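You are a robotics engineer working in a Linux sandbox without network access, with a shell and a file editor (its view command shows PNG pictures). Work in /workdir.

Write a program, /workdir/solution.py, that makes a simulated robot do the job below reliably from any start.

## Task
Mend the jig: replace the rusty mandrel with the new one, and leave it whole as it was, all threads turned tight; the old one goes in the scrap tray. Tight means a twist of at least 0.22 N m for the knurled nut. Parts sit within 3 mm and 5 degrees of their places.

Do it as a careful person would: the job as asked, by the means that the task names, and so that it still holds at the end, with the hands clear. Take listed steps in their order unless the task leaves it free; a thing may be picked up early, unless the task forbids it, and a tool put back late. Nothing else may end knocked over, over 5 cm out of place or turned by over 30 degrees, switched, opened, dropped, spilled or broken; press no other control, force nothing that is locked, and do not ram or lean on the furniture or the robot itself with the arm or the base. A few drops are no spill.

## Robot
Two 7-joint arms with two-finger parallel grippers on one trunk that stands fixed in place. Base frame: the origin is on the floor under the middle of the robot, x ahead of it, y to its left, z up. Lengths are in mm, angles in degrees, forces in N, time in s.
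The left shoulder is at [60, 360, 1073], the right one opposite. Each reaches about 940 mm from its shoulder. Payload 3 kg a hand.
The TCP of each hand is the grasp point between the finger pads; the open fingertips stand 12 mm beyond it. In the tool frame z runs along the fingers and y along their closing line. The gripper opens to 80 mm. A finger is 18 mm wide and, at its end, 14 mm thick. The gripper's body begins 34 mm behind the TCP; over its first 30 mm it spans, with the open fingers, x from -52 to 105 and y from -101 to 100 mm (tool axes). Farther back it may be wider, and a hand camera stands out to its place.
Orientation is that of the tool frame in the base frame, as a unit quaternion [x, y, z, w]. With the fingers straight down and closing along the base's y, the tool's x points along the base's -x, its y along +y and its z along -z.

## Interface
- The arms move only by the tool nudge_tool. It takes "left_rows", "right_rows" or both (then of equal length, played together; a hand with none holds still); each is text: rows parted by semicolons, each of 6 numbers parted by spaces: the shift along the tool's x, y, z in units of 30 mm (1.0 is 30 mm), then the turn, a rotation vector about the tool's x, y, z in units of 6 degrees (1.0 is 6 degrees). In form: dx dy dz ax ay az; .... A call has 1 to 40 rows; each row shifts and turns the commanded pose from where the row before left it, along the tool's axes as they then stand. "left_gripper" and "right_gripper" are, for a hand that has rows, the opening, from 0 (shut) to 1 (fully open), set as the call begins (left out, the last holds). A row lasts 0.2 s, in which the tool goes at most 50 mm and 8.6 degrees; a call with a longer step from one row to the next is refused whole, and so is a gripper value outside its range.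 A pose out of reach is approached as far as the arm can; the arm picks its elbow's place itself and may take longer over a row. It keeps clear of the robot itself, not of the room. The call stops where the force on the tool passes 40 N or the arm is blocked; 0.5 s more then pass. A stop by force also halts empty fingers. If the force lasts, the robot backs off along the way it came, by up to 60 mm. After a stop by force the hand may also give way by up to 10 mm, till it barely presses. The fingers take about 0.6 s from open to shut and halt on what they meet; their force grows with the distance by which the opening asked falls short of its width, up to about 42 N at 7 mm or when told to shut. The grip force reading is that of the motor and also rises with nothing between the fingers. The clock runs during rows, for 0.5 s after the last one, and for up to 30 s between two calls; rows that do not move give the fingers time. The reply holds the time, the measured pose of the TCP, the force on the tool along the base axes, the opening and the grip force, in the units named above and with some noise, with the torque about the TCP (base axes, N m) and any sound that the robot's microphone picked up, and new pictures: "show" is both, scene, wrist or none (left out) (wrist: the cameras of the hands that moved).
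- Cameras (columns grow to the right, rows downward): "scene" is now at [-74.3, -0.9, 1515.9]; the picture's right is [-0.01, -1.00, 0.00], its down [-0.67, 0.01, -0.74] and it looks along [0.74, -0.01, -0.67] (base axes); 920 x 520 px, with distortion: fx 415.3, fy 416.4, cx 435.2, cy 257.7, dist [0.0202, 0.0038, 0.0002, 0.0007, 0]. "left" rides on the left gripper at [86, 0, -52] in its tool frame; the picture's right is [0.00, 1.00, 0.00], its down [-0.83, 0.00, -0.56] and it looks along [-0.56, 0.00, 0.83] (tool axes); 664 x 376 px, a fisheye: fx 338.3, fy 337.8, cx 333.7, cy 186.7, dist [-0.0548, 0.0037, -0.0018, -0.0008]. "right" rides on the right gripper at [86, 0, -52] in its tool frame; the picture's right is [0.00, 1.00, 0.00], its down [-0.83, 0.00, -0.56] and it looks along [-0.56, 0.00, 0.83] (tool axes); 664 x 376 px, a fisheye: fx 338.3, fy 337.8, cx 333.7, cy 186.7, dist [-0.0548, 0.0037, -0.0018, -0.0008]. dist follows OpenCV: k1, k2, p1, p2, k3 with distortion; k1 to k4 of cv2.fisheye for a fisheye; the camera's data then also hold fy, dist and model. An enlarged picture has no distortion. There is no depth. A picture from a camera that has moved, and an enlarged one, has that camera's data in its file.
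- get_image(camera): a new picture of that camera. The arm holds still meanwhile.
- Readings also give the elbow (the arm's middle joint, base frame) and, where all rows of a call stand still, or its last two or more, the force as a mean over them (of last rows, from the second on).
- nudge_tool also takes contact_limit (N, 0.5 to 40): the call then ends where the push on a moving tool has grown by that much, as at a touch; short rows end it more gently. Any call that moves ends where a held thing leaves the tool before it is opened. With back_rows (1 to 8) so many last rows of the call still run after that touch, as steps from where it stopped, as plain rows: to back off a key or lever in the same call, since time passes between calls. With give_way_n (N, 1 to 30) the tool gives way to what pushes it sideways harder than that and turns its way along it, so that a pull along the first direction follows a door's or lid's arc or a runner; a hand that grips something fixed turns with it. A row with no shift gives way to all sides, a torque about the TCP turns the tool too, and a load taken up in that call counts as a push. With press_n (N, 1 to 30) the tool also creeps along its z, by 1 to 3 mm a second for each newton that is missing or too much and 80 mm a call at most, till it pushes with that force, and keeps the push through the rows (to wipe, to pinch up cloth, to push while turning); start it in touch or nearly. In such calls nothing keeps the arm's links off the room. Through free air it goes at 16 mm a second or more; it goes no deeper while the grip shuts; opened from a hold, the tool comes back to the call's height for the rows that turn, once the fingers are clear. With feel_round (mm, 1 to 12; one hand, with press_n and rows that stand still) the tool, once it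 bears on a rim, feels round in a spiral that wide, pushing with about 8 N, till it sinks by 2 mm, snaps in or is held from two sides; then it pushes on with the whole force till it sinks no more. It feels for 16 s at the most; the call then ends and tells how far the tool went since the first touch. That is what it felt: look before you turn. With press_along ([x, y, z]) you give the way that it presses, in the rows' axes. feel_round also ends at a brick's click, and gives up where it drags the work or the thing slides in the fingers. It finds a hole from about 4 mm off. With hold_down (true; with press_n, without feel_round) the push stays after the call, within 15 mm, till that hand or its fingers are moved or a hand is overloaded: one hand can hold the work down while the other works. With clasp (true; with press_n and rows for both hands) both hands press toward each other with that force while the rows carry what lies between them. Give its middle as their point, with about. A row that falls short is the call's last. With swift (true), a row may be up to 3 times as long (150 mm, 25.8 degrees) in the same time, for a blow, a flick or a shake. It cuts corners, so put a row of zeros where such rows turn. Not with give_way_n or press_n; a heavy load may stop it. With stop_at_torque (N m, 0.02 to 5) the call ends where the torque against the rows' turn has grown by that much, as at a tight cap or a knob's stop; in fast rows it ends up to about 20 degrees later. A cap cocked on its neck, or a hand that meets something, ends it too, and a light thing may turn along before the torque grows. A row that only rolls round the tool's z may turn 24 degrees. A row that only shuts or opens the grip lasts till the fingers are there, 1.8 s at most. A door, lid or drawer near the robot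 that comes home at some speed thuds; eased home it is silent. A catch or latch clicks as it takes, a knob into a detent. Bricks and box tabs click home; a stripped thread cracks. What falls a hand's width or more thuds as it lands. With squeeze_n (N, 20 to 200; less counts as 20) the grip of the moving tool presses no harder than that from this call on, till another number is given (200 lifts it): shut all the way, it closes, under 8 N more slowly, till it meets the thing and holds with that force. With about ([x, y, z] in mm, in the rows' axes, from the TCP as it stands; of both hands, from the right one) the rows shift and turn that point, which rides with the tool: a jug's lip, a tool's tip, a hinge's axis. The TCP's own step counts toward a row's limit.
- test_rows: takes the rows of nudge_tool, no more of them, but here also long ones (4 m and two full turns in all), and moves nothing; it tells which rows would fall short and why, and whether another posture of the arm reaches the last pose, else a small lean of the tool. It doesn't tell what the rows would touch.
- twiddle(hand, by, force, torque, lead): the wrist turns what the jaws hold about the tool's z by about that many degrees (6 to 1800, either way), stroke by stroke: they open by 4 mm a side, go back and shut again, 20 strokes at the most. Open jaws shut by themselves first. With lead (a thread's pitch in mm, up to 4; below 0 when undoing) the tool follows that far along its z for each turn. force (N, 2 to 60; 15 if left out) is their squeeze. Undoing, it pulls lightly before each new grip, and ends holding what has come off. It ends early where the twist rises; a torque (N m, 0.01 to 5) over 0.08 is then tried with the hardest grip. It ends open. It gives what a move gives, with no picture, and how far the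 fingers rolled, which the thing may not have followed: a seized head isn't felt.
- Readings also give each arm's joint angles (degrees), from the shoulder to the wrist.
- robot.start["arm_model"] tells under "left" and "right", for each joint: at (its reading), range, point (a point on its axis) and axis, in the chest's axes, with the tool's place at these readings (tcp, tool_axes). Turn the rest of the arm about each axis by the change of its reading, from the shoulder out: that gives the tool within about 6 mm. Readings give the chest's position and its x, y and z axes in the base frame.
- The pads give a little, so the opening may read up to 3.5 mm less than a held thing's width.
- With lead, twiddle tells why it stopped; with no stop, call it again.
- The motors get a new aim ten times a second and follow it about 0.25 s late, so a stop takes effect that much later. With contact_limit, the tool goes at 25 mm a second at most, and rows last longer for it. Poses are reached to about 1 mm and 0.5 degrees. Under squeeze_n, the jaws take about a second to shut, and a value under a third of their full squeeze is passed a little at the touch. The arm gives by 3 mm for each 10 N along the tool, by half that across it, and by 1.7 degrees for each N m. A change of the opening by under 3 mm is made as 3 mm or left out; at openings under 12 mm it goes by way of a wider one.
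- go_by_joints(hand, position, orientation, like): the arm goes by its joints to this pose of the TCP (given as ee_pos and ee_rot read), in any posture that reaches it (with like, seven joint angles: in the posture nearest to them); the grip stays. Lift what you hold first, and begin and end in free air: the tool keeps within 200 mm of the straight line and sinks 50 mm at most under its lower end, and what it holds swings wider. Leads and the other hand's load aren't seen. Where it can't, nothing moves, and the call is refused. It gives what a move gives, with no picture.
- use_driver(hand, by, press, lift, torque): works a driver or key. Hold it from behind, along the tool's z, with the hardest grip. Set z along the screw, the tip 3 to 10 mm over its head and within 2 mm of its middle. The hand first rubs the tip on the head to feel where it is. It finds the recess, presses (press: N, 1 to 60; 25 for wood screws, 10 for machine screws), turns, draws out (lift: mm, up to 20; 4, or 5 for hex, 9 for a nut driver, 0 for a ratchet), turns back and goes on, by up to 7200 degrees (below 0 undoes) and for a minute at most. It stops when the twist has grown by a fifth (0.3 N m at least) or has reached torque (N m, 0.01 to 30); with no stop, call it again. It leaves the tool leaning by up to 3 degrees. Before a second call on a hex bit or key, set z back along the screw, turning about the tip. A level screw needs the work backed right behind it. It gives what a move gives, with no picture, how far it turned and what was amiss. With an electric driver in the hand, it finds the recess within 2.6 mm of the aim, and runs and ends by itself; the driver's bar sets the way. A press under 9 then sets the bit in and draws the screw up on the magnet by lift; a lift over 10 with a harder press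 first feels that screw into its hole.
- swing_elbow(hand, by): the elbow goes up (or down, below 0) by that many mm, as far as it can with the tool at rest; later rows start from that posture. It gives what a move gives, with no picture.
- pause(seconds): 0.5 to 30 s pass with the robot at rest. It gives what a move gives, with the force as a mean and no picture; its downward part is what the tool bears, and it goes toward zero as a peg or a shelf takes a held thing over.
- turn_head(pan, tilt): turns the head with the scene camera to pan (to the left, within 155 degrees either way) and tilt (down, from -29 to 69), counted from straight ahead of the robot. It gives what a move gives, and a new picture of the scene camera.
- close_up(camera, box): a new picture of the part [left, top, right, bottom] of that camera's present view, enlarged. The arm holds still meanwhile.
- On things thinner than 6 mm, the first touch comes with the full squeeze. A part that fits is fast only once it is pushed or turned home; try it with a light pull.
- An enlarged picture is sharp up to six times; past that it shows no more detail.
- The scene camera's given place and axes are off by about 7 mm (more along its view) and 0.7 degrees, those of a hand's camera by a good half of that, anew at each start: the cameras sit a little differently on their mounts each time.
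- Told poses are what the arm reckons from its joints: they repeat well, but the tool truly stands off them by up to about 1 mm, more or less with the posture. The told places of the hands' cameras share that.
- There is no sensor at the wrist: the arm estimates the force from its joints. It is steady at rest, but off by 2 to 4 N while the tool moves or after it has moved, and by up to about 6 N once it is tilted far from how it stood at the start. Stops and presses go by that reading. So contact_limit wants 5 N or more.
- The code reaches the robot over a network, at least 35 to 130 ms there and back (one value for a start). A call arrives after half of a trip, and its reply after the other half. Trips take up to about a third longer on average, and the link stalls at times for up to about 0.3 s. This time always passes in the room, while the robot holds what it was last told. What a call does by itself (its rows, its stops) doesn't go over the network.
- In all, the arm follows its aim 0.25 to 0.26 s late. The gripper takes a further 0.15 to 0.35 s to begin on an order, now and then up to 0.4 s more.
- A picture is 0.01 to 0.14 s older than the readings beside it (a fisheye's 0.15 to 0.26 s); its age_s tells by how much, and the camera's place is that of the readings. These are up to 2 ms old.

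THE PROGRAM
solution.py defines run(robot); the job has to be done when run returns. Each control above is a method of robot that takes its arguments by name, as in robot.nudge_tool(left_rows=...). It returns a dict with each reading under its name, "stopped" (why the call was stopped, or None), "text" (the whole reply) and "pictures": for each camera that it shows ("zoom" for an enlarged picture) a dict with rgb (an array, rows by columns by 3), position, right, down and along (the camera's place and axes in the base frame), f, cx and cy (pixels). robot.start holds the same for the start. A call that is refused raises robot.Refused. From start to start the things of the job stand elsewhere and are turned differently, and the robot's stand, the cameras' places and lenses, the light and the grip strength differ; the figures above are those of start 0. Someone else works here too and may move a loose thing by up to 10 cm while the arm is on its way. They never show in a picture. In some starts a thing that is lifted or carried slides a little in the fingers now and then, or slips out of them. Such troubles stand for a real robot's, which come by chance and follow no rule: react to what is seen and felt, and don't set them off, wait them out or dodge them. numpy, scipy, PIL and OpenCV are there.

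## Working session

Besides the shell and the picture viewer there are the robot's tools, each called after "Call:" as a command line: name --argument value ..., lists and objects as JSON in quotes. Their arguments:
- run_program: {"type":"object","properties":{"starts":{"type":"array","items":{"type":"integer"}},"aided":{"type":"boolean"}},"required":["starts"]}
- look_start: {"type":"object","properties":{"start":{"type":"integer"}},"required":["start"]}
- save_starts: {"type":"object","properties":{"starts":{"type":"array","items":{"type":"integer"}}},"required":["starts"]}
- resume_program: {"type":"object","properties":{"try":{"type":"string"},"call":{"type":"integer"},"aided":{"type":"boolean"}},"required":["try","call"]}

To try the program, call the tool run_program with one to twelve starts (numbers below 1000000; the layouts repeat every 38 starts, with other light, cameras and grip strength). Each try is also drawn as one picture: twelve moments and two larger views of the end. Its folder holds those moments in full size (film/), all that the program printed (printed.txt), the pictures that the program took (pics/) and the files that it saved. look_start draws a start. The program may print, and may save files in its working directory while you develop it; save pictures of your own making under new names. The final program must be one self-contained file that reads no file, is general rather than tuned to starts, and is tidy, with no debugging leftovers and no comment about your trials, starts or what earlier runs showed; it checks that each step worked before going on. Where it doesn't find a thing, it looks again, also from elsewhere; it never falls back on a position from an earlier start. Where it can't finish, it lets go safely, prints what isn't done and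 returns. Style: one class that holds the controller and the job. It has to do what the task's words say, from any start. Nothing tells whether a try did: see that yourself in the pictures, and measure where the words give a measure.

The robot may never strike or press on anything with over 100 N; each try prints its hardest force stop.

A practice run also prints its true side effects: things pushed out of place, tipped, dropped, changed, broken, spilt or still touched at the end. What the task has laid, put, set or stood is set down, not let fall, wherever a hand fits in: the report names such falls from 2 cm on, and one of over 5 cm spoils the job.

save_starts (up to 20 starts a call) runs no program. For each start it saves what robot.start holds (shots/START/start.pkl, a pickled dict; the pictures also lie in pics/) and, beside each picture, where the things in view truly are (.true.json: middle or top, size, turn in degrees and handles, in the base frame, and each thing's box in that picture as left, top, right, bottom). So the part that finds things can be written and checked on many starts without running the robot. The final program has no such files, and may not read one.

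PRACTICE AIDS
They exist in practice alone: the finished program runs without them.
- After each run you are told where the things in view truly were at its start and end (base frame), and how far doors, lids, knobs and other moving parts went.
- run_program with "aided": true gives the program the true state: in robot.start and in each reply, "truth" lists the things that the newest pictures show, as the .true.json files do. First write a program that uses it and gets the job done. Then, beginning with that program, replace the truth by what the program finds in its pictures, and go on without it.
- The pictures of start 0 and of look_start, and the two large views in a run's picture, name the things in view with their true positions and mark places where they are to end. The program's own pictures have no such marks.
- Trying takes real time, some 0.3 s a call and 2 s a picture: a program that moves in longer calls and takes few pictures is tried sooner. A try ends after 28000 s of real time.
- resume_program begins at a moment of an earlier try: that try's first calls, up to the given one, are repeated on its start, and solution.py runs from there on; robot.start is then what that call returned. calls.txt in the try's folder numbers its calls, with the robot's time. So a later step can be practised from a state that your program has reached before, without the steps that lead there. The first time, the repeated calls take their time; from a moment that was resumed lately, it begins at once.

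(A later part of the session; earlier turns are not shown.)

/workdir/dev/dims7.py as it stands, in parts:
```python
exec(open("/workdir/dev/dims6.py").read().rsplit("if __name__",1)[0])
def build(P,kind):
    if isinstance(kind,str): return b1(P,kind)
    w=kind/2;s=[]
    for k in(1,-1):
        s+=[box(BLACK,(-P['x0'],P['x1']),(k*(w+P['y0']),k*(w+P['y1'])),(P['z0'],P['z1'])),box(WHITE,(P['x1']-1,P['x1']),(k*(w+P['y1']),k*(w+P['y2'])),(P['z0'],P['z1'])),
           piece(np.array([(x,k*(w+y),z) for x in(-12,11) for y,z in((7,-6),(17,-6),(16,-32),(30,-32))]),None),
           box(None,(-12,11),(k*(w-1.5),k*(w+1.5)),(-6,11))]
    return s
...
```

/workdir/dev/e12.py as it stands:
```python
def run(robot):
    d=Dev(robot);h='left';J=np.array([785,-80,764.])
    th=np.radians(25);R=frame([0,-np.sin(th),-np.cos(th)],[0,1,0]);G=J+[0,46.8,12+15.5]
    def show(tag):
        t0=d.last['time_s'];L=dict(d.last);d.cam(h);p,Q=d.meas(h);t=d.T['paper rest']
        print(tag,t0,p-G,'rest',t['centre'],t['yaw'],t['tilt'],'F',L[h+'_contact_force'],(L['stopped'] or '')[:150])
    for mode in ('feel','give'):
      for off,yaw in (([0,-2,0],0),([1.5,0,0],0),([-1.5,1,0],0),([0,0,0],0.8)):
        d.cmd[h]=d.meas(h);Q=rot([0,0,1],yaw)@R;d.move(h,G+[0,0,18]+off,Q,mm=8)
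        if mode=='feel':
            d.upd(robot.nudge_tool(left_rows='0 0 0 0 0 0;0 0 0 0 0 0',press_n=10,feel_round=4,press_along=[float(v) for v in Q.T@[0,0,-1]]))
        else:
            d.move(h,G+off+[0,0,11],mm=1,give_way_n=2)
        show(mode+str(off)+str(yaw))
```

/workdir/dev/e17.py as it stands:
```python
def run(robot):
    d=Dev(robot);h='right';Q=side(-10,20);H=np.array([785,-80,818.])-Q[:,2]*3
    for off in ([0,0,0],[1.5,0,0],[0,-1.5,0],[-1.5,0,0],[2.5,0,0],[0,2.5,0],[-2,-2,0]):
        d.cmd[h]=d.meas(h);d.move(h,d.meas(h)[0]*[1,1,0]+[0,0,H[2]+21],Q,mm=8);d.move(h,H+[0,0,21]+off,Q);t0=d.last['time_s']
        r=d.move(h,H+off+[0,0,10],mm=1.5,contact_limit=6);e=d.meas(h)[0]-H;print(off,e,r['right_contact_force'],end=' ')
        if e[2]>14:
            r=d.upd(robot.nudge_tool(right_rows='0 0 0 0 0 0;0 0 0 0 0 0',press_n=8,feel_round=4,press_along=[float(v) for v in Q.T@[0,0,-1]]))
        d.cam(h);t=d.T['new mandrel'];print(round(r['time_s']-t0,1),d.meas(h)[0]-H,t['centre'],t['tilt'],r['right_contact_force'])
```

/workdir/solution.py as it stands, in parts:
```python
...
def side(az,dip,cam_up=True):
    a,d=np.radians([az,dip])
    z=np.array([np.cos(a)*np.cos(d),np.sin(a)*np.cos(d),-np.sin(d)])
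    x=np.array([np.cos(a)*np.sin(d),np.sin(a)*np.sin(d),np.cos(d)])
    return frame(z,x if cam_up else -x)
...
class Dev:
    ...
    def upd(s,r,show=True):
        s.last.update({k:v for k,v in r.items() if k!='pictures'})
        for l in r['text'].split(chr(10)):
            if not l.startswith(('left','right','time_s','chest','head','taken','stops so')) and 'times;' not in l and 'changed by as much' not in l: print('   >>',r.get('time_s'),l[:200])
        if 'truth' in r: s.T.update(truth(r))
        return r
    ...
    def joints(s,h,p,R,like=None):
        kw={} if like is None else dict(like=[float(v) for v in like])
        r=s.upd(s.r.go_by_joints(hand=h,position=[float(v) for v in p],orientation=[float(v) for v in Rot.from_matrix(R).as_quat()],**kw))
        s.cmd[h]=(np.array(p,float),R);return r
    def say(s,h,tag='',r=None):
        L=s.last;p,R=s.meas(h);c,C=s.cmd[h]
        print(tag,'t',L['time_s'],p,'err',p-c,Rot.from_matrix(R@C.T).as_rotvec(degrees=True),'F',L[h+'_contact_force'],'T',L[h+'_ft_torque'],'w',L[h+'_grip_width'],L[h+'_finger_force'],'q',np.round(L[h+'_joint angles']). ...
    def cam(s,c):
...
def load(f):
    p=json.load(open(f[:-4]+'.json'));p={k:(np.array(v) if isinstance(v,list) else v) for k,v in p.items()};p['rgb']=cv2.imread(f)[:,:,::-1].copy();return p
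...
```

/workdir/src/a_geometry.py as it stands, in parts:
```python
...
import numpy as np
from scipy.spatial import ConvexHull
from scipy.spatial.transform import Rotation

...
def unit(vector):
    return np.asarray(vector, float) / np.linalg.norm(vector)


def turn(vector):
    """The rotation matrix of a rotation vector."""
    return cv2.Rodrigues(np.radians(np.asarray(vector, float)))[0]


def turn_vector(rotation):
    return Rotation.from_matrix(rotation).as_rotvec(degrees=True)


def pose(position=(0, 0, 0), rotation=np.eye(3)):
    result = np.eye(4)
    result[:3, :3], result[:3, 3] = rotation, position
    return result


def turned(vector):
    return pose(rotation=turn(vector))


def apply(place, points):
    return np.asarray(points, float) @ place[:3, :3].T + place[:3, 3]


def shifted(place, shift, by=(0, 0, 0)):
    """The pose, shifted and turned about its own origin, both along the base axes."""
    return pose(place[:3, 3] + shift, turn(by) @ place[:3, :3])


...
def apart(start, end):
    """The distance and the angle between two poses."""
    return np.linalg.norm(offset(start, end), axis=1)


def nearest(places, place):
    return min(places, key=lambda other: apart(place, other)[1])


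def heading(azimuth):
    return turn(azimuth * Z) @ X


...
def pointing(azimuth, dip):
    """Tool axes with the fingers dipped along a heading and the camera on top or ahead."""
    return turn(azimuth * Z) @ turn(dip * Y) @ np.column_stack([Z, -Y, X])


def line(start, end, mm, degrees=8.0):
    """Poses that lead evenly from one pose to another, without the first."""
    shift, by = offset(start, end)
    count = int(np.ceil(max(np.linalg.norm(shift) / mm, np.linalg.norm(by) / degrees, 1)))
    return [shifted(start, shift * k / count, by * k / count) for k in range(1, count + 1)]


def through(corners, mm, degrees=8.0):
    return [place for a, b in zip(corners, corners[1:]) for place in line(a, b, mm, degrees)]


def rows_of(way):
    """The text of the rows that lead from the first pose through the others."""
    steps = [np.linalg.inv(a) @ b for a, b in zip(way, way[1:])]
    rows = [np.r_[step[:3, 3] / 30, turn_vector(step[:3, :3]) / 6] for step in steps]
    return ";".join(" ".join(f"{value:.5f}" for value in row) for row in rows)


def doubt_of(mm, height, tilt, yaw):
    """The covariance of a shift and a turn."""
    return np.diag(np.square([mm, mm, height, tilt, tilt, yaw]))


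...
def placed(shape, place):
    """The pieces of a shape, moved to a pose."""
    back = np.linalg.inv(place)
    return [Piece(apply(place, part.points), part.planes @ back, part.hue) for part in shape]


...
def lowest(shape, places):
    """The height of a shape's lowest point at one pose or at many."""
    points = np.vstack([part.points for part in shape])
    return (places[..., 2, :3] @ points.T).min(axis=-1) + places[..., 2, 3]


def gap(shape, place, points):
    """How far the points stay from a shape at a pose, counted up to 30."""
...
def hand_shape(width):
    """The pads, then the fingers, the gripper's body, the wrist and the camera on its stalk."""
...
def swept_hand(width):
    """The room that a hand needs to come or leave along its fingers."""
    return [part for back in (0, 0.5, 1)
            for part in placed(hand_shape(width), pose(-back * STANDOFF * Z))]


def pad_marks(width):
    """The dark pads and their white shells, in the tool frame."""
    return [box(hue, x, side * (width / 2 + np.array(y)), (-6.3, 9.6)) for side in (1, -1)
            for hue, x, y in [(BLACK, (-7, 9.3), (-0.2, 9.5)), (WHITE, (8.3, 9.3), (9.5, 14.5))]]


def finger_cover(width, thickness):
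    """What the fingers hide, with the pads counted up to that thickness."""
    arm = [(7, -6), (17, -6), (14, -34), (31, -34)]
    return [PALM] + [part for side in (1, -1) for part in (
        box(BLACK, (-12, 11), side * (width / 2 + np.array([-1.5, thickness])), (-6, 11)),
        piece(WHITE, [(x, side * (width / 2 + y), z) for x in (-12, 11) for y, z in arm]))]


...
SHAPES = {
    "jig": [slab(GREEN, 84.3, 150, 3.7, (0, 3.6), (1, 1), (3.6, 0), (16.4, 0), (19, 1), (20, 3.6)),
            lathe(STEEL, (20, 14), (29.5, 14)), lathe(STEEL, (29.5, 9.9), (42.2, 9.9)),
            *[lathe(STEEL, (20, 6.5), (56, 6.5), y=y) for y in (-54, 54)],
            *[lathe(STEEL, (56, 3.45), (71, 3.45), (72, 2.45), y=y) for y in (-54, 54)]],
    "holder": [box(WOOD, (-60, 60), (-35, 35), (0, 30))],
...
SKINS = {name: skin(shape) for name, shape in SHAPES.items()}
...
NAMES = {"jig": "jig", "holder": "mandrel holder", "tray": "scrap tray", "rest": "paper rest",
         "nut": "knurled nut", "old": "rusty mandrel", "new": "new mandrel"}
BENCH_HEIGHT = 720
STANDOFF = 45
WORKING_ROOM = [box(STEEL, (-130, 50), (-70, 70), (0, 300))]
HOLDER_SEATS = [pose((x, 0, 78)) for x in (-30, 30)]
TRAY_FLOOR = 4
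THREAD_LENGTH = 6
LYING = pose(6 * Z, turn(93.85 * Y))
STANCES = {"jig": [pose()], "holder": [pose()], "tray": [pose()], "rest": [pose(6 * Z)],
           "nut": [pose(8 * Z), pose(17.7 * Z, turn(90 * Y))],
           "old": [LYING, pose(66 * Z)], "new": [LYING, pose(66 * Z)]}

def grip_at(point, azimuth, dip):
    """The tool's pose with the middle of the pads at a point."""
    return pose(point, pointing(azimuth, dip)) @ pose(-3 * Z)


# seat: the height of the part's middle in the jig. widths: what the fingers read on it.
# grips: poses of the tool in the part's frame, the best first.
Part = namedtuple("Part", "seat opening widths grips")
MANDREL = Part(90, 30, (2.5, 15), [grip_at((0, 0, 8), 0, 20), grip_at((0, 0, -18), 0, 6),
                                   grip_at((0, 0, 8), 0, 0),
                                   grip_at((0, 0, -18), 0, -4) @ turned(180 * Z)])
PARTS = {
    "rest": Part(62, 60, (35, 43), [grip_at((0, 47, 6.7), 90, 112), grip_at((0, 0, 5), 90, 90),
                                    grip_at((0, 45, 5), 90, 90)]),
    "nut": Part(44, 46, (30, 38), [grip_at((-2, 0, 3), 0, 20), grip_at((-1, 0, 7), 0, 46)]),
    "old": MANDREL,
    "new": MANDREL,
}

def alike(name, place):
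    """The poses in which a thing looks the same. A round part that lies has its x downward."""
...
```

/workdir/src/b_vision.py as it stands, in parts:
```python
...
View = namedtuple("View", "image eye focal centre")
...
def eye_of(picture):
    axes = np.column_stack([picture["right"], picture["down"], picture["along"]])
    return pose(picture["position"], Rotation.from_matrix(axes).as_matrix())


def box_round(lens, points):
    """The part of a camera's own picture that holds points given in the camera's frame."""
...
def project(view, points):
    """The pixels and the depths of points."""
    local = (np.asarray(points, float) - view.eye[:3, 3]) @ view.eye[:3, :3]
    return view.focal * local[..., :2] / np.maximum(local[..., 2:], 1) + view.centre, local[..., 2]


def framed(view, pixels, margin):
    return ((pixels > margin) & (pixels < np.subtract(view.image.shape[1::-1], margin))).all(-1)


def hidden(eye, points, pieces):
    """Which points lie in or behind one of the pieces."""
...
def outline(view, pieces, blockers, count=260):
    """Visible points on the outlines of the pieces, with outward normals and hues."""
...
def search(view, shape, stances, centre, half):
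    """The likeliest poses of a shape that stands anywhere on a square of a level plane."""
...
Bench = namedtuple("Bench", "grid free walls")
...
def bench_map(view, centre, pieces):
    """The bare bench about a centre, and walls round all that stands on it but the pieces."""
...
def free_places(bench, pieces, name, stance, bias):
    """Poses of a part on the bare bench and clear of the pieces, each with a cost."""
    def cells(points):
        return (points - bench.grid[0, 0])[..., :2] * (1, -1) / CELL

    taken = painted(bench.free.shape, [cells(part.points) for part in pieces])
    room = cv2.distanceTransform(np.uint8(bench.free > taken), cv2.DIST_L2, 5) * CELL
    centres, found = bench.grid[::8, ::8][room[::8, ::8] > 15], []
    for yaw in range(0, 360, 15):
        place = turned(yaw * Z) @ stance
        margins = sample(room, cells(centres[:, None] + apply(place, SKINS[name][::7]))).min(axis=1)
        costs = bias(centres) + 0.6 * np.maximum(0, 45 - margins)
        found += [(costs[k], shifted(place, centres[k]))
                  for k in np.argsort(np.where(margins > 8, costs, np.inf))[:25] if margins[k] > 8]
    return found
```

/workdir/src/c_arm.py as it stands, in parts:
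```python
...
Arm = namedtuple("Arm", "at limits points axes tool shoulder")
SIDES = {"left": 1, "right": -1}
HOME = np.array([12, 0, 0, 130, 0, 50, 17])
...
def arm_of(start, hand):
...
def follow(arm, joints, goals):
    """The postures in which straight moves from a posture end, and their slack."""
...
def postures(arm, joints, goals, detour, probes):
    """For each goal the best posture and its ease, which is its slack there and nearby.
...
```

```bash
cd /workdir && python - <<'E'
a=open('src/a_geometry.py').read()
a=a.replace('''# seat: the height of the part's middle in the jig. widths: what the fingers read on it.
# grips: poses of the tool in the part's frame, the best first.
Part = namedtuple("Part", "seat opening widths grips")
MANDREL = Part(90, 30, (2.5, 15), [grip_at((0, 0, 8), 0, 20), grip_at((0, 0, -18), 0, 6),
                                   grip_at((0, 0, 8), 0, 0),
                                   grip_at((0, 0, -18), 0, -4) @ turned(180 * Z)])
PARTS = {
    "rest": Part(62, 60, (35, 43), [grip_at((0, 47, 6.7), 90, 112), grip_at((0, 0, 5), 90, 90),
                                    grip_at((0, 45, 5), 90, 90)]),
    "nut": Part(44, 46, (30, 38), [grip_at((-2, 0, 3), 0, 20), grip_at((-1, 0, 7), 0, 46)]),
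''','''# seat: the height of the part's middle in the jig. widths: what the fingers read on it.
# laid: its pose as it is set on the bench. grips: poses of the tool in its frame, the best first.
Part = namedtuple("Part", "seat opening widths laid grips")
MANDREL = Part(90, 30, (2.5, 15), LYING,
               [grip_at((0, 0, 8), 0, 20), grip_at((0, 0, 8), 0, 0), grip_at((0, 0, -18), 0, 6),
                grip_at((0, 0, -18), 0, -4) @ turned(180 * Z)])
PARTS = {
    "rest": Part(62, 60, (35, 43), pose(6 * Z),
                 [grip_at((0, 47, 6.7), 90, 112), grip_at((0, 0, 5), 90, 90),
                  grip_at((0, 45, 5), 90, 90)]),
    "nut": Part(44, 46, (30, 38), pose(15 * Z, turn(25 * Y)),
                [grip_at((-2, 0, 3), 0, 20), grip_at((-1, 0, 7), 0, 46)]),
''')
a+='''

def over_ground(name, places, grip):
    """The tool's poses for a grip, raised where the fingertips would come lower than the part."""
    tools = places @ grip
    depths = lowest(SHAPES[name], places) - lowest(hand_shape(PARTS[name].opening)[:2], tools)
    lifts = np.maximum(0, depths + 1.2)
    tools[..., 2, 3] += lifts
    return tools, lifts
'''
open('src/a_geometry.py','w').write(a)
b=open('src/b_vision.py').read()
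b=b.replace('''        costs = bias(centres) + 0.6 * np.maximum(0, 45 - margins)
        found += [(costs[k], shifted(place, centres[k]))
                  for k in np.argsort(np.where(margins > 8, costs, np.inf))[:25] if margins[k] > 8]
''','''        costs = np.where(margins > 8, bias(centres) + 0.6 * np.maximum(0, 45 - margins), np.inf)
        found += [(costs[k], shifted(place, centres[k]))
                  for k in np.argsort(costs)[:25] if costs[k] < np.inf]
''')
open('src/b_vision.py','w').write(b)
E
cat > src/d_job.py <<'E'


# --------------------------------------------------------------------------------------- job

Hold = namedtuple("Hold", "name grip")
Choice = namedtuple("Choice", "score index tool joints")
Pick = namedtuple("Pick", "score hand place grip joints")

WORK_AREA = [(x, y, BENCH_HEIGHT) for x in (500, 1000) for y in (-480, 480)]
PARKS = {hand: pose((450, 380 * side, 1020), pointing(180, 90)) for hand, side in SIDES.items()}
WAITING_Y = 330
STROKE = 16
NUT_TOUCH = 32.3    # from the nut's axis to the TCP, as the shut fingertips touch the knurl
TIGHT_DRAG = 17     # N along the knurl, which is 0.3 N m
HOPS = [0 * X] + [radius * heading(azimuth) for radius in (1.8, 3.4)
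                  for azimuth in (0, 180, 60, 240, 120, 300)]


class Trouble(Exception):
    """A step did not go as planned."""


class Mender:
    """Works both arms and does the job."""

    def __init__(self, robot):
        self.robot, self.state = robot, dict(robot.start)
        self.arms = {hand: arm_of(robot.start, hand) for hand in SIDES}
        self.lenses = robot.start["pictures"]
        self.mounts = {hand: np.linalg.inv(self.tool(hand)) @ eye_of(self.lenses[hand])
                       for hand in SIDES}
        self.head = eye_of(self.lenses["scene"])
        self.fixes = {}                       # how each camera truly sits on its mount
        self.places, self.doubts = {}, {}     # where the things are believed to be
        self.holds, self.lost = {}, set()
        self.first_view = self.bench = None
        self.hands = list(SIDES)              # the one that is to work the nut comes first
        self.active = self.hands[0]
        self.tight = self.checked = False
        self.random, self.whim = np.random.default_rng(0), 0

    # What is known.

    def tool(self, hand):
        rotation = Rotation.from_quat(self.state[f"{hand}_ee_rot"]).as_matrix()
        return pose(self.state[f"{hand}_ee_pos"], rotation)

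    def width(self, hand):
        return self.state[f"{hand}_grip_width"]

    def joints(self, hand):
        return np.array(self.state[f"{hand}_joint angles"], float)

    def bench_level(self):
        return self.places["jig"][2, 3] if "jig" in self.places else BENCH_HEIGHT

    def holder_of(self, name):
        return next((hand for hand, hold in self.holds.items() if hold.name == name), None)

    def free_hands(self):
        return [hand for hand in self.hands if hand not in self.holds]

    def others(self, *names):
        return [name for name in self.places if name not in names and name not in self.lost]

    def pieces(self, names):
        return [part for name in names for part in placed(SHAPES[name], self.places[name])]

    def obstacles(self, *ignored):
        points = [apply(self.places[name], SKINS[name]) for name in self.others(*ignored)]
        return np.vstack([self.bench.walls if self.bench else np.zeros((0, 3)), *points])

    def within(self, carrier, place):
        return np.linalg.inv(self.places[carrier]) @ place

    def in_tray(self, place):
        return (np.abs(self.within("tray", place)[:3, 3]) < (90, 46, 24)).all()

    def carrier(self, name):
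        """The thing that a part stands in or lies in, if any."""
        if name not in PARTS or name in self.lost or self.holder_of(name):
            return None
        for carrier, seats in (("jig", [pose()]), ("holder", HOLDER_SEATS)):
            if carrier in self.places:
                place = self.within(carrier, self.places[name])
                near = min(np.linalg.norm((place - seat)[:2, 3]) for seat in seats)
                if near < 10 and abs(place[2, 2]) > 0.9:
                    return carrier
        return "tray" if "tray" in self.places and self.in_tray(self.places[name]) else None

    def seat(self, name, rise=0):
        return self.places["jig"] @ pose((PARTS[name].seat + rise) * Z)

    def rise(self, name):
        """How far a part is above its seat in the jig."""
        return self.within("jig", self.places[name])[2, 3] - PARTS[name].seat

    def seated(self, name):
        if self.carrier(name) != "jig":
            return False
        angle = min(apart(place, self.seat(name))[1] for place in alike(name, self.places[name]))
        return abs(self.rise(name)) < 3 and angle < 5

    def in_way(self, name):
        """Whether a part is still in a hand, or where the hands work on the jig."""
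        points = apply(self.places[name], SKINS[name])
        return name not in self.lost and (
            self.holder_of(name) or gap(WORKING_ROOM, self.places["jig"], points) < -5)

    def nut_aside(self):
        if self.holder_of("nut"):
            return abs(self.places["nut"][1, 3]) > WAITING_Y - 20
        return not self.in_way("nut")

    # Moving.

    def call(self, control, **arguments):
        """Uses a control of the robot and keeps track of what the hands hold."""
        reply = getattr(self.robot, control)(**arguments)
        self.state.update(reply)
        for hand, (name, grip) in list(self.holds.items()):
            self.places[name] = self.tool(hand) @ np.linalg.inv(grip)
            if self.width(hand) < PARTS[name].widths[0]:
                del self.holds[hand]
                self.lost.add(name)
                raise Trouble(f"the {NAMES[name]} slipped out of the fingers")
        return reply

    def play(self, hand, way, **options):
        """Leads a hand through poses, and tells why it stopped if it did."""
        self.active = hand
        for k in range(0, len(way), 40):
            rows = rows_of([self.tool(hand), *way[k:k + 40]])
            stopped = self.call("nudge_tool", **{f"{hand}_rows": rows}, **options)["stopped"]
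            if stopped:
                return stopped
        return None

    def drive(self, hand, way):
        stopped = self.play(hand, way)
        if stopped or (apart(self.tool(hand), way[-1]) > (5, 3)).any():
            raise Trouble(f"the {hand} hand did not get to its goal ({stopped or 'it fell short'})")

    def move(self, hand, goal):
        self.drive(hand, line(self.tool(hand), goal, 12, 4))

    def feel(self, hand, goal, step, limit):
        """Moves gently till the goal or a touch, and tells how far is left.

        The force reading drifts, so an early stop is tried once more, a little more firmly.
        """
        start = self.tool(hand)
        for push in (limit, limit + 3):
            self.play(hand, line(self.tool(hand), goal, step), contact_limit=push)
            left = apart(self.tool(hand), goal)[0]
            if left < 5 or push > limit:
                return left
            self.play(hand, line(self.tool(hand), start, 2)[:1])

    def spread(self, hand, opening):
        self.play(hand, [self.tool(hand)], **{f"{hand}_gripper": min(1, opening / 80)})

    def route(self, hand, goal):
        """A way along the straight line to a pose, raised wherever something is near."""
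        start, hold = self.tool(hand), self.holds.get(hand)
        body = hand_shape(round(self.width(hand)))
        if hold:
            body = body + placed(SHAPES[hold.name], np.linalg.inv(hold.grip))
        obstacles = self.obstacles(hold and hold.name)
        steps, heights = [start, *line(start, goal, 20 if hold else 35, 7)], []
        for step in steps:
            lift = max(0, self.bench_level() + 25 - lowest(body, step))
            while gap(body, shifted(step, lift * Z), obstacles) < 15:
                lift += 6
            heights.append(step[2, 3] + lift)
        lifts = [max(heights[k] - step[2, 3], *(height - step[2, 3] for height in nearby if
                                                 height > other))
                 for k, step in enumerate(steps)] if False else None
        return steps, heights
E
echo
```

```text
(no output)
```

```bash
cd /workdir && python - <<'E'
d=open('src/d_job.py').read()
d=d[:d.index('        steps, heights = [start')]
d+='''        pace = 20 if hold else 35
        steps, lifts = [start, *line(start, goal, pace, 7)], []
        for step in steps:
            lifts.append(max(0, self.bench_level() + 25 - lowest(body, step)))
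            while gap(body, shifted(step, lifts[-1] * Z), obstacles) < 15:
                lifts[-1] += 6
        lifts = maximum_filter1d(lifts, 3)
        lifts = np.minimum(np.maximum.accumulate(lifts), np.maximum.accumulate(lifts[::-1])[::-1])
        steps = [shifted(step, lift * Z) for step, lift in zip(steps, lifts)]
        return [*line(start, steps[0], pace / 2), *through([steps[0], *steps], 1.3 * pace),
                *through([steps[-1], steps[-1], goal], pace / 2)]

    def passable(self, hand, way):
        rows = rows_of([self.tool(hand), *way[::-1][::len(way) // 40 + 1][::-1]])
        return "every row is in reach" in self.robot.test_rows(**{f"{hand}_rows": rows})["text"]

    def drawn_in(self, hand, place, reach, height):
        """The pose, brought within a reach of the shoulder and to a height over the bench."""
        outward = (place[:3, 3] - self.arms[hand].shoulder) * (1, 1, 0)
        back = max(0, np.linalg.norm(outward) - reach) * unit(outward)
        return shifted(place, (self.bench_level() + height - place[2, 3]) * Z - back)

    def travel(self, hand, goal, like):
        """Goes to a pose and ends in about that posture, turning the wrist over in free air."""
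        ends, slack = follow(self.arms[hand], self.joints(hand), goal[None])
        way = self.route(hand, goal)
        if slack[0] < 0 or np.abs(ends[0] - like).max() > 90 or not self.passable(hand, way):
            self.drive(hand, self.route(hand, self.drawn_in(hand, self.tool(hand), 600, 300)))
            stage = self.drawn_in(hand, goal, 600, 300)
            self.call("go_by_joints", hand=hand, position=stage[:3, 3].tolist(), like=like.tolist(),
                      orientation=Rotation.from_matrix(stage[:3, :3]).as_quat().tolist())
            way = self.route(hand, goal)
            if not self.passable(hand, way):
                raise Trouble(f"the {hand} arm can't reach its goal")
        self.drive(hand, way)

    def park(self, *hands):
        for hand in hands:
            if hand not in self.holds and apart(self.tool(hand), PARKS[hand])[0] > 20:
                self.travel(hand, PARKS[hand], HOME)

    def make_way(self, hand):
        self.park(*[other for other in SIDES if other != hand])

    # Looking.

    def view(self, camera, points=None):
        """An enlarged picture that holds the points, or all that a hand's camera sees."""
        lens, eye = self.lenses[camera], self.head
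        if camera in SIDES:
            self.call("pause", seconds=0.5)
            eye = self.tool(camera) @ self.mounts[camera]
        part = [0, 0, *lens["rgb"].shape[1::-1]]
        if points is not None:
            part = box_round(lens, apply(np.linalg.inv(eye), points))
        picture = self.robot.close_up(camera=camera, box=part)["pictures"]["zoom"]
        return View(np.log(np.float32(picture["rgb"]) + 15),
                    eye_of(picture) @ self.fixes.get(camera, pose()), picture["f"],
                    np.array([picture["cx"], picture["cy"]]))

    def overview(self, pan):
        self.head = eye_of(self.call("turn_head", pan=pan, tilt=42)["pictures"]["scene"])
        return self.view("scene", apply(turned(pan * Z), WORK_AREA))

    def calibrate(self, camera, view, shape, place, errors, blockers=()):
        """Learns how a camera truly sits, from a shape whose pose is known. Corrects the view."""
        mm, degrees = errors
        swing = np.radians(np.cross(np.eye(3), place[:3, 3] - view.eye[:3, 3]).T)
        columns = np.block([[mm * np.eye(3), degrees * swing], [0 * swing, degrees * np.eye(3)]])
        found = match(view, shape, place, columns, blockers)
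        if found.quality < 0.5:
            raise Trouble(f"the {camera} camera could not be checked")
        eye = place @ np.linalg.inv(found.place) @ view.eye
        self.fixes[camera] = self.fixes.get(camera, pose()) @ np.linalg.inv(view.eye) @ eye
        return view._replace(eye=eye)

    def blockers(self, *names):
        """What may hide the named things. The tray is too shallow to count."""
        fingers = [placed(finger_cover(self.width(hand), 16), self.tool(hand)) for hand in SIDES]
        return sum(fingers, self.pieces(self.others("tray", *names)))

    def locate(self, view, name, guesses, doubt, least):
        """Puts a thing where the best of the guesses fits the picture, if that is well enough."""
        errors, blockers = np.linalg.cholesky(doubt), self.blockers(name)
        found = max((match(view, SHAPES["scrap" if name == "old" and self.in_tray(guess) else name],
                           guess, errors, blockers) for guess in guesses),
                    key=lambda found: found.quality, default=None)
        if not found or found.quality < least:
            return False
        place = found.place
        if name in self.places and name not in PARTS:
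            place = nearest(alike(name, place), self.places[name])
            for rider in [rider for rider in self.places if self.carrier(rider) == name]:
                self.places[rider] = place @ self.within(name, self.places[rider])
        self.places[name], self.doubts[name] = place, errors @ found.spread @ errors.T
        self.lost.discard(name)
        return True

    def locate_held(self, view, hand):
        """Sees how a part sits in the fingers, where it may have slid or swung."""
        name, tool = self.holds[hand].name, self.tool(hand)
        axes = np.kron(np.eye(2), tool[:3, :3])
        for slide, least in ((2.5, 0.75), (8, 0.5)):
            doubt = axes @ np.diag(np.square([slide, 0.5, slide, 0.4, slide, 0.4])) @ axes.T
            if self.locate(view, name, [self.places[name]], doubt, least):
                self.holds[hand] = Hold(name, self.within(name, tool))
                return
        raise Trouble(f"the {NAMES[name]} can't be made out in the fingers")

    def look(self, hand, *names):
        """Renews the poses of things with a hand's camera, those of their carriers first."""
        if hand not in self.fixes:
            self.spread(hand, 46)
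            marks, tool = pad_marks(self.width(hand)), self.tool(hand)
            view = self.view(hand, apply(tool, [(x, y, 0) for x in (-12, 24) for y in (-42, 42)]))
            self.calibrate(hand, view, marks, tool, (4.5, 0.3),
                           placed(finger_cover(self.width(hand), 1.5), tool))
        names = list(dict.fromkeys([*filter(None, map(self.carrier, names)), *names]))
        view = self.view(hand, np.vstack([apply(self.places[name], SKINS[name]) for name in names]))
        for name in names:
            if self.holder_of(name):
                self.locate_held(view, hand)
            elif not self.locate(view, name, [self.places[name]],
                                 self.doubts[name] + doubt_of(1, 0.6, 0.2, 0.4), 0.55):
                if name != "jig":
                    self.lost.add(name)
                    raise Trouble(f"the {NAMES[name]} is not where it was expected")

    def overlook(self, hand, point):
        """Brings a hand's camera high over the bench in front of a point."""
        outward = point - self.arms[hand].shoulder
        azimuth = np.degrees(np.arctan2(outward[1], outward[0]))
        tool = pose(point - 100 * heading(azimuth), pointing(180 + azimuth, 90))
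        self.make_way(hand)
        self.travel(hand, self.drawn_in(hand, tool, 700, 240), HOME)

    def niches(self, name):
        """The places in the jig and in the holder where a part may stand."""
        if name == "rest":
            return [self.seat(name), *[self.seat(name, 16) @ turned(yaw * Z) for yaw in (0, -6, 6)],
                    *[self.seat(name, -3) @ turned(yaw * Z) for yaw in range(25, 160, 8)]]
        if name == "nut":
            return [self.seat(name, THREAD_LENGTH)]
        seats = HOLDER_SEATS if name == "new" and "holder" in self.others() else []
        return [self.places["holder"] @ seat for seat in seats] + [self.seat(name)]

    def find(self, view, name):
        """Searches a picture for a thing that is lost or not yet known."""
        def in_sight(places):
            points = [apply(place, SKINS[name][::5]) for place in places]
            return [place for place, dots in zip(places, points)
                    if np.mean(framed(view, project(view, dots)[0], 0)
                               & ~hidden(view.eye[:3, 3], dots, self.blockers(name))) > 0.4]

        sway = np.linalg.norm(self.places["jig"][:3, 3] - view.eye[:3, 3]) / 300
        centre = self.places.get(name, self.places["jig"])[:3, 3] * (1, 1, 0)
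        stances = [turned(yaw * Z) @ stance for stance in STANCES[name]
                   for yaw in yaws_of(name, stance)]
        if name in PARTS:
            found = self.locate(view, name, in_sight(self.niches(name)), doubt_of(1.5, 2, 1.5, 3), 0.52)
        if name not in PARTS or not found:
            guesses = search(view, SHAPES[name], stances, centre + self.bench_level() * Z,
                             260 if name in self.places else 480)
            doubt = doubt_of(7, 7, 9, 6) if name in PARTS else doubt_of(5, 0.7, 0.3, 3)
            found = self.locate(view, name, in_sight(guesses), doubt, 0.68)
        if found:
            self.doubts[name] += doubt_of(sway, 0.3, 0.1, sway / 3)

    def views(self):
        """Pictures of the bench, from one place after another."""
        if len(self.places) < len(NAMES):
            yield self.first_view
        elif self.active in self.fixes:
            yield self.view(self.active)
        self.park(*SIDES)
        yield self.overview(0)
        for hand in self.free_hands():
            for aside in (0, 250):
                self.overlook(hand, self.places["jig"][:3, 3] + aside * SIDES[hand] * Y)
                self.look(hand, "jig")
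                yield self.view(hand)
        self.park(*SIDES)
        for pan in (25, -25):
            yield self.overview(pan)

    def find_lost(self):
        for view in self.views():
            for name in [name for name in NAMES if name in self.lost]:
                self.find(view, name)
            if not self.lost:
                return
        raise Trouble("can't find the " + " and the ".join(NAMES[name] for name in self.lost))

    def survey(self):
        """Finds the jig from afar and from near, and corrects the scene camera by it."""
        stack = {name: pose(PARTS[name].seat * Z) for name in ("rest", "nut", "old")}
        whole = SHAPES["jig"] + [part for name in stack for part in placed(SHAPES[name], stack[name])]
        stances = [turned(yaw * Z) for yaw in yaws_of("jig", pose())]
        self.park(*SIDES)
        for pan in (0, 30, -30):
            view = self.overview(pan)
            guesses = search(view, whole, stances, 750 * heading(pan) + BENCH_HEIGHT * Z, 500)
            fits = [match(view, whole, guess, np.diag([5, 5, 8, 0.2, 0.2, 3])) for guess in guesses]
            found = max(fits, key=lambda found: found.quality, default=None)
            if found and found.quality > 0.5:
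                break
        else:
            raise Trouble("can't find the jig")
        self.places = {"jig": found.place, **{name: found.place @ stack[name] for name in stack}}
        self.doubts = {name: doubt_of(0.5, 0.5, 0.4, 0.4) for name in stack}
        self.doubts["jig"] = doubt_of(12, 12, 0.1, 2)
        self.overlook(self.hands[0], found.place[:3, 3])
        self.look(self.hands[0], "jig")
        if np.trace(self.doubts["jig"]) > 25:
            raise Trouble("the jig can't be made out from near")
        self.first_view = self.calibrate("scene", view, whole, self.places["jig"], (7, 0.5))
        self.lost = {"holder", "tray", "new"}

    def map_bench(self):
        centre = self.places["jig"][:3, 3] * (1, 0, 1)
        self.bench = bench_map(self.first_view, centre, self.pieces(self.others()))
        self.hands.sort(key=lambda hand: SIDES[hand] * self.within("jig", self.places["new"])[1, 3])

    # Planning. A goal is a pair of a cost and a part's pose.

    def seats(self, name):
        rises = (THREAD_LENGTH, 12, 18, 24) if name == "nut" else (0,)
        return [(rise - rises[0], self.seat(name, rise) @ turned(yaw * Z))
                for rise in rises for yaw in range(0, 360, 180 if name == "rest" else 5)]

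    def tray_places(self):
        return [((abs(along) + abs(yaw)) / 2,
                 self.places["tray"] @ pose((along, 0, TRAY_FLOOR), turn((end + yaw) * Z)) @ LYING)
                for end in (0, 180) for yaw in (0, -8, 8, -16, 16) for along in (0, -14, 14)]

    def spots(self, name, stance, bias):
        """Free places on the bench, the near ones first. A bias adds to the cost of points."""
        taken = self.pieces(self.others(name)) + placed(WORKING_ROOM, self.places["jig"])
        here = self.places[name][:3, 3]
        return free_places(self.bench, taken, name, stance, lambda points: (
            bias(points) + 0.05 * np.linalg.norm(points - here, axis=1)))

    def bench_places(self, name):
        """Where to lay a part. Ground that both arms reach is kept for passing a mandrel on."""
        def bias(points):
            reach = np.max([np.linalg.norm((points - arm.shoulder)[:, :2], axis=1)
                            for arm in self.arms.values()], axis=0)
            if name == "rest" and not self.tight:
                return 0.3 * np.maximum(0, 800 - reach)
            return 30 + 0.6 * np.maximum(0, reach - 730)

        return self.spots(name, PARTS[name].laid, bias)

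    def choose(self, hand, joints, tools, costs, body, obstacles, detour, probes=()):
        """Of some poses for a hand, the one that is cheap, easy to reach and has room, if any."""
        costs = costs + self.random.normal(0, self.whim, len(costs))
        far = np.linalg.norm(tools[:, :3, 3] - self.arms[hand].shoulder, axis=1) > 1000
        costs[far | (lowest(body, tools) < self.bench_level() + 1)] = np.inf
        order = np.argsort(costs)[:np.isfinite(costs).sum()]
        if not len(order):
            return None
        reached, ease = postures(self.arms[hand], joints, tools[order], detour, probes)
        scores, best = ease - costs[order], None
        for k in np.argsort(-scores)[:np.isfinite(scores).sum()]:
            if best and scores[k] + 24 <= best.score:
                break
            room = gap(body, tools[order[k]], obstacles)
            score = scores[k] + 3 * min(room, 8)
            if room > 1 and (not best or score > best.score):
                best = Choice(score, order[k], tools[order[k]], reached[k])
        return best

    def plan_put(self, hand, name, place, grip, joints, goals):
        """The best goal for a part that a hand holds at a place, if it reaches one."""
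        if not goals:
            return None
        costs, places = map(np.array, zip(*goals))
        turns = np.degrees(Rotation.from_matrix(places[:, :3, :3] @ place[:3, :3].T).magnitude())
        return self.choose(hand, joints, over_ground(name, places, grip)[0], costs + 0.1 * turns,
                           swept_hand(round(PARTS[name].widths[1]) + 7), self.obstacles(name), 30)

    def plan_held(self, name, goals):
        hand = self.holder_of(name)
        return self.plan_put(hand, name, self.places[name], self.holds[hand].grip,
                             self.joints(hand), goals)

    def plan_pick(self, name, goals, hands):
        """The best hand and grip with which to bring a part to one of the goals, if any."""
        frames, obstacles, best = np.array(alike(name, self.places[name])), self.obstacles(), None
        for (k, hand), (rank, grip) in itertools.product(enumerate(hands),
                                                         enumerate(PARTS[name].grips)):
            tools, lifts = over_ground(name, frames, grip)
            costs = np.where(lifts < 9, 3 * lifts + 10 * k + 6 * rank, np.inf)
            pick = self.choose(hand, self.joints(hand), tools, costs,
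                               swept_hand(PARTS[name].opening), obstacles, 3)
            if not pick or best and pick.score + 49 < best.score:
                continue
            frame = frames[pick.index]
            put = self.plan_put(hand, name, frame, np.linalg.inv(frame) @ pick.tool, pick.joints, goals)
            if put and (not best or pick.score + put.score > best.score):
                best = Pick(pick.score + put.score, hand, frame, grip, pick.joints)
        return best

    # Handling parts.

    def inspect(self, hand, name, tool, joints):
        """Looks at a part from a distance, with the hand already turned as for the grip."""
        mount, middle = self.mounts[hand], self.places[name][:3, 3]
        options = list(itertools.product((230, 290), (0, 12, -12, -22)))
        tools = [pose(middle, tool[:3, :3]) @ pose(-apply(mount, distance * turn(up * X) @ Z))
                 for distance, up in options]
        choice = self.choose(hand, joints, np.array(tools), 2.0 * np.arange(len(tools)),
                             placed(hand_shape(60), pose(10 * Z)), self.obstacles(), np.inf)
        if choice:
            self.make_way(hand)
            self.travel(hand, choice.tool, choice.joints)
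            self.look(hand, name)

    def face(self, hand, name, grip, joints):
        """Brings the open hand in front of a part, looking again till the part's pose is sure."""
        def front():
            return over_ground(name, self.places[name], grip)[0] @ pose(-STANDOFF * Z)

        self.make_way(hand)
        self.spread(hand, PARTS[name].opening)
        self.travel(hand, front(), joints)
        for _ in range(3):
            self.look(hand, name)
            change = apart(self.tool(hand), front())[0]
            if change > 20:
                break
            self.move(hand, front())
            if change < 5:
                return
        raise Trouble(f"the {NAMES[name]} lies otherwise than it seemed")

    def grasp(self, hand, name, tool):
        """Comes in along the fingers and shuts them."""
        if self.feel(hand, tool, 3, 8) > 4:
            raise Trouble(f"something is in the way of the grip on the {NAMES[name]}")
        self.spread(hand, 0)
        low, high = PARTS[name].widths
        if not low < self.width(hand) < high:
            self.doubts[name] += doubt_of(4, 3, 3, 4)
            raise Trouble(f"the fingers missed the {NAMES[name]}")

    def back_off(self, hand):
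        """Opens the fingers a little and draws them back."""
        self.spread(hand, self.width(hand) + 11)
        self.holds.pop(hand, None)
        self.play(hand, line(self.tool(hand), self.tool(hand) @ pose(-STANDOFF * Z), 9))

    def release(self, hand, place):
        """Lets go of a part that should come to rest at a place, and sees where it did."""
        name = self.holds.pop(hand).name
        self.places[name], self.doubts[name] = place, doubt_of(3, 2, 2, 3)
        self.back_off(hand)
        self.look(hand, name)

    def fetch(self, name, goals):
        """Gets a part into a hand: for one of the goals, or else to lay it where that can be done."""
        if not self.holder_of(name):
            hands = self.free_hands()
            for near in (False, True):
                pick = (self.plan_pick(name, goals(), hands)
                        or self.plan_pick(name, self.bench_places(name), hands))
                if not pick:
                    raise Trouble(f"no hand can take the {NAMES[name]}")
                hands, self.places[name] = [pick.hand], pick.place
                if not near:
                    self.inspect(pick.hand, name, pick.place @ pick.grip, pick.joints)
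            self.face(pick.hand, name, pick.grip, pick.joints)
            tool = over_ground(name, self.places[name], pick.grip)[0]
            self.grasp(pick.hand, name, tool)
            self.holds[pick.hand] = Hold(name, self.within(name, tool))
        self.make_way(self.holder_of(name))
        return self.holder_of(name)

    def lay(self, name, goals):
        """Sets a part down at one of the goals, or else on a free spot of the bench."""
        hand = self.fetch(name, goals)
        for height in (50, 20):
            options = goals()
            put = self.plan_held(name, options)
            if not put:
                options = self.bench_places(name)
                put = self.plan_held(name, options)
            if not put:
                raise Trouble(f"there is no place to lay the {NAMES[name]}")
            place = options[put.index][1]
            self.travel(hand, shifted(put.tool, height * Z), put.joints)
            if height > 20:
                self.look(hand, *["tray"] * self.in_tray(place), name)
        if self.feel(hand, shifted(put.tool, -5 * Z), 1.5, 6) > 11:
            raise Trouble(f"something is in the way of the {NAMES[name]}")
        self.release(hand, place)

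    def present(self, name, heights):
        """Brings a part over its seat and lowers it by stages, looking and correcting at each.

        Gives the hand and the seat in the jig's frame. If the grip won't do for the seat, the
        part is laid down to be taken anew.
        """
        hand, goals = self.fetch(name, lambda: self.seats(name)), self.seats(name)
        put = self.plan_held(name, goals)
        if not put:
            self.lay(name, lambda: [])
            raise Trouble(f"the {NAMES[name]} needs another grip")
        seat = self.within("jig", goals[put.index][1])
        self.travel(hand, self.aim(hand, seat, heights[0]), put.joints)
        for height in heights[1:]:
            self.look(hand, "jig", name)
            self.move(hand, shifted(self.aim(hand, seat, 0), (self.rise(name) - seat[2, 3]
                                                              + PARTS[name].seat) * Z))
            if self.feel(hand, self.aim(hand, seat, height), 5, 7) > 4:
                raise Trouble(f"the {NAMES[name]} caught on the way to its seat")
        return hand, seat

    def aim(self, hand, seat, height):
        """The tool's pose that holds its part at a height over a seat in the jig."""
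        return self.places["jig"] @ pose(height * Z) @ seat @ self.holds[hand].grip

    # Turning the nut. The posts and the mandrel leave the hand only a short stroke, so the nut
    # is loosened and tightened in the grip, and run along its thread with the fingertips.

    def nut_grip(self, azimuth):
        rise = np.clip(self.rise("nut"), 0, THREAD_LENGTH)
        return self.seat("nut", rise) @ turned(azimuth * Z) @ PARTS["nut"].grips[0]

    def fingertips(self, azimuth, press, left):
        """The pose in which the shut fingertips press so far into the nut's side."""
        return (self.seat("nut") @ turned(azimuth * Z)
                @ pose((press - NUT_TOUCH, left, 0), pointing(0, 20)))

    def face_nut(self):
        """Brings a hand in front of the nut, from the side with the most room to turn it."""
        azimuths, back = np.arange(-42, 28, 2), np.linalg.inv(self.nut_grip(0))
        grips = [back @ self.nut_grip(azimuth) for azimuth in (STROKE / 2, STROKE)]
        rolls = [back @ self.fingertips(0, press, left) for press in (3, -4) for left in (-16, 16)]
        body = sum([placed(hand_shape(46), place) for place in grips]
                   + [placed(hand_shape(5), place) for place in rolls], swept_hand(46))
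        for hand in self.free_hands():
            choice = self.choose(hand, self.joints(hand), np.array([*map(self.nut_grip, azimuths)]),
                                 0.2 * np.abs(azimuths + STROKE / 2), body,
                                 self.obstacles("nut", "old" if self.seated("old") else "new"
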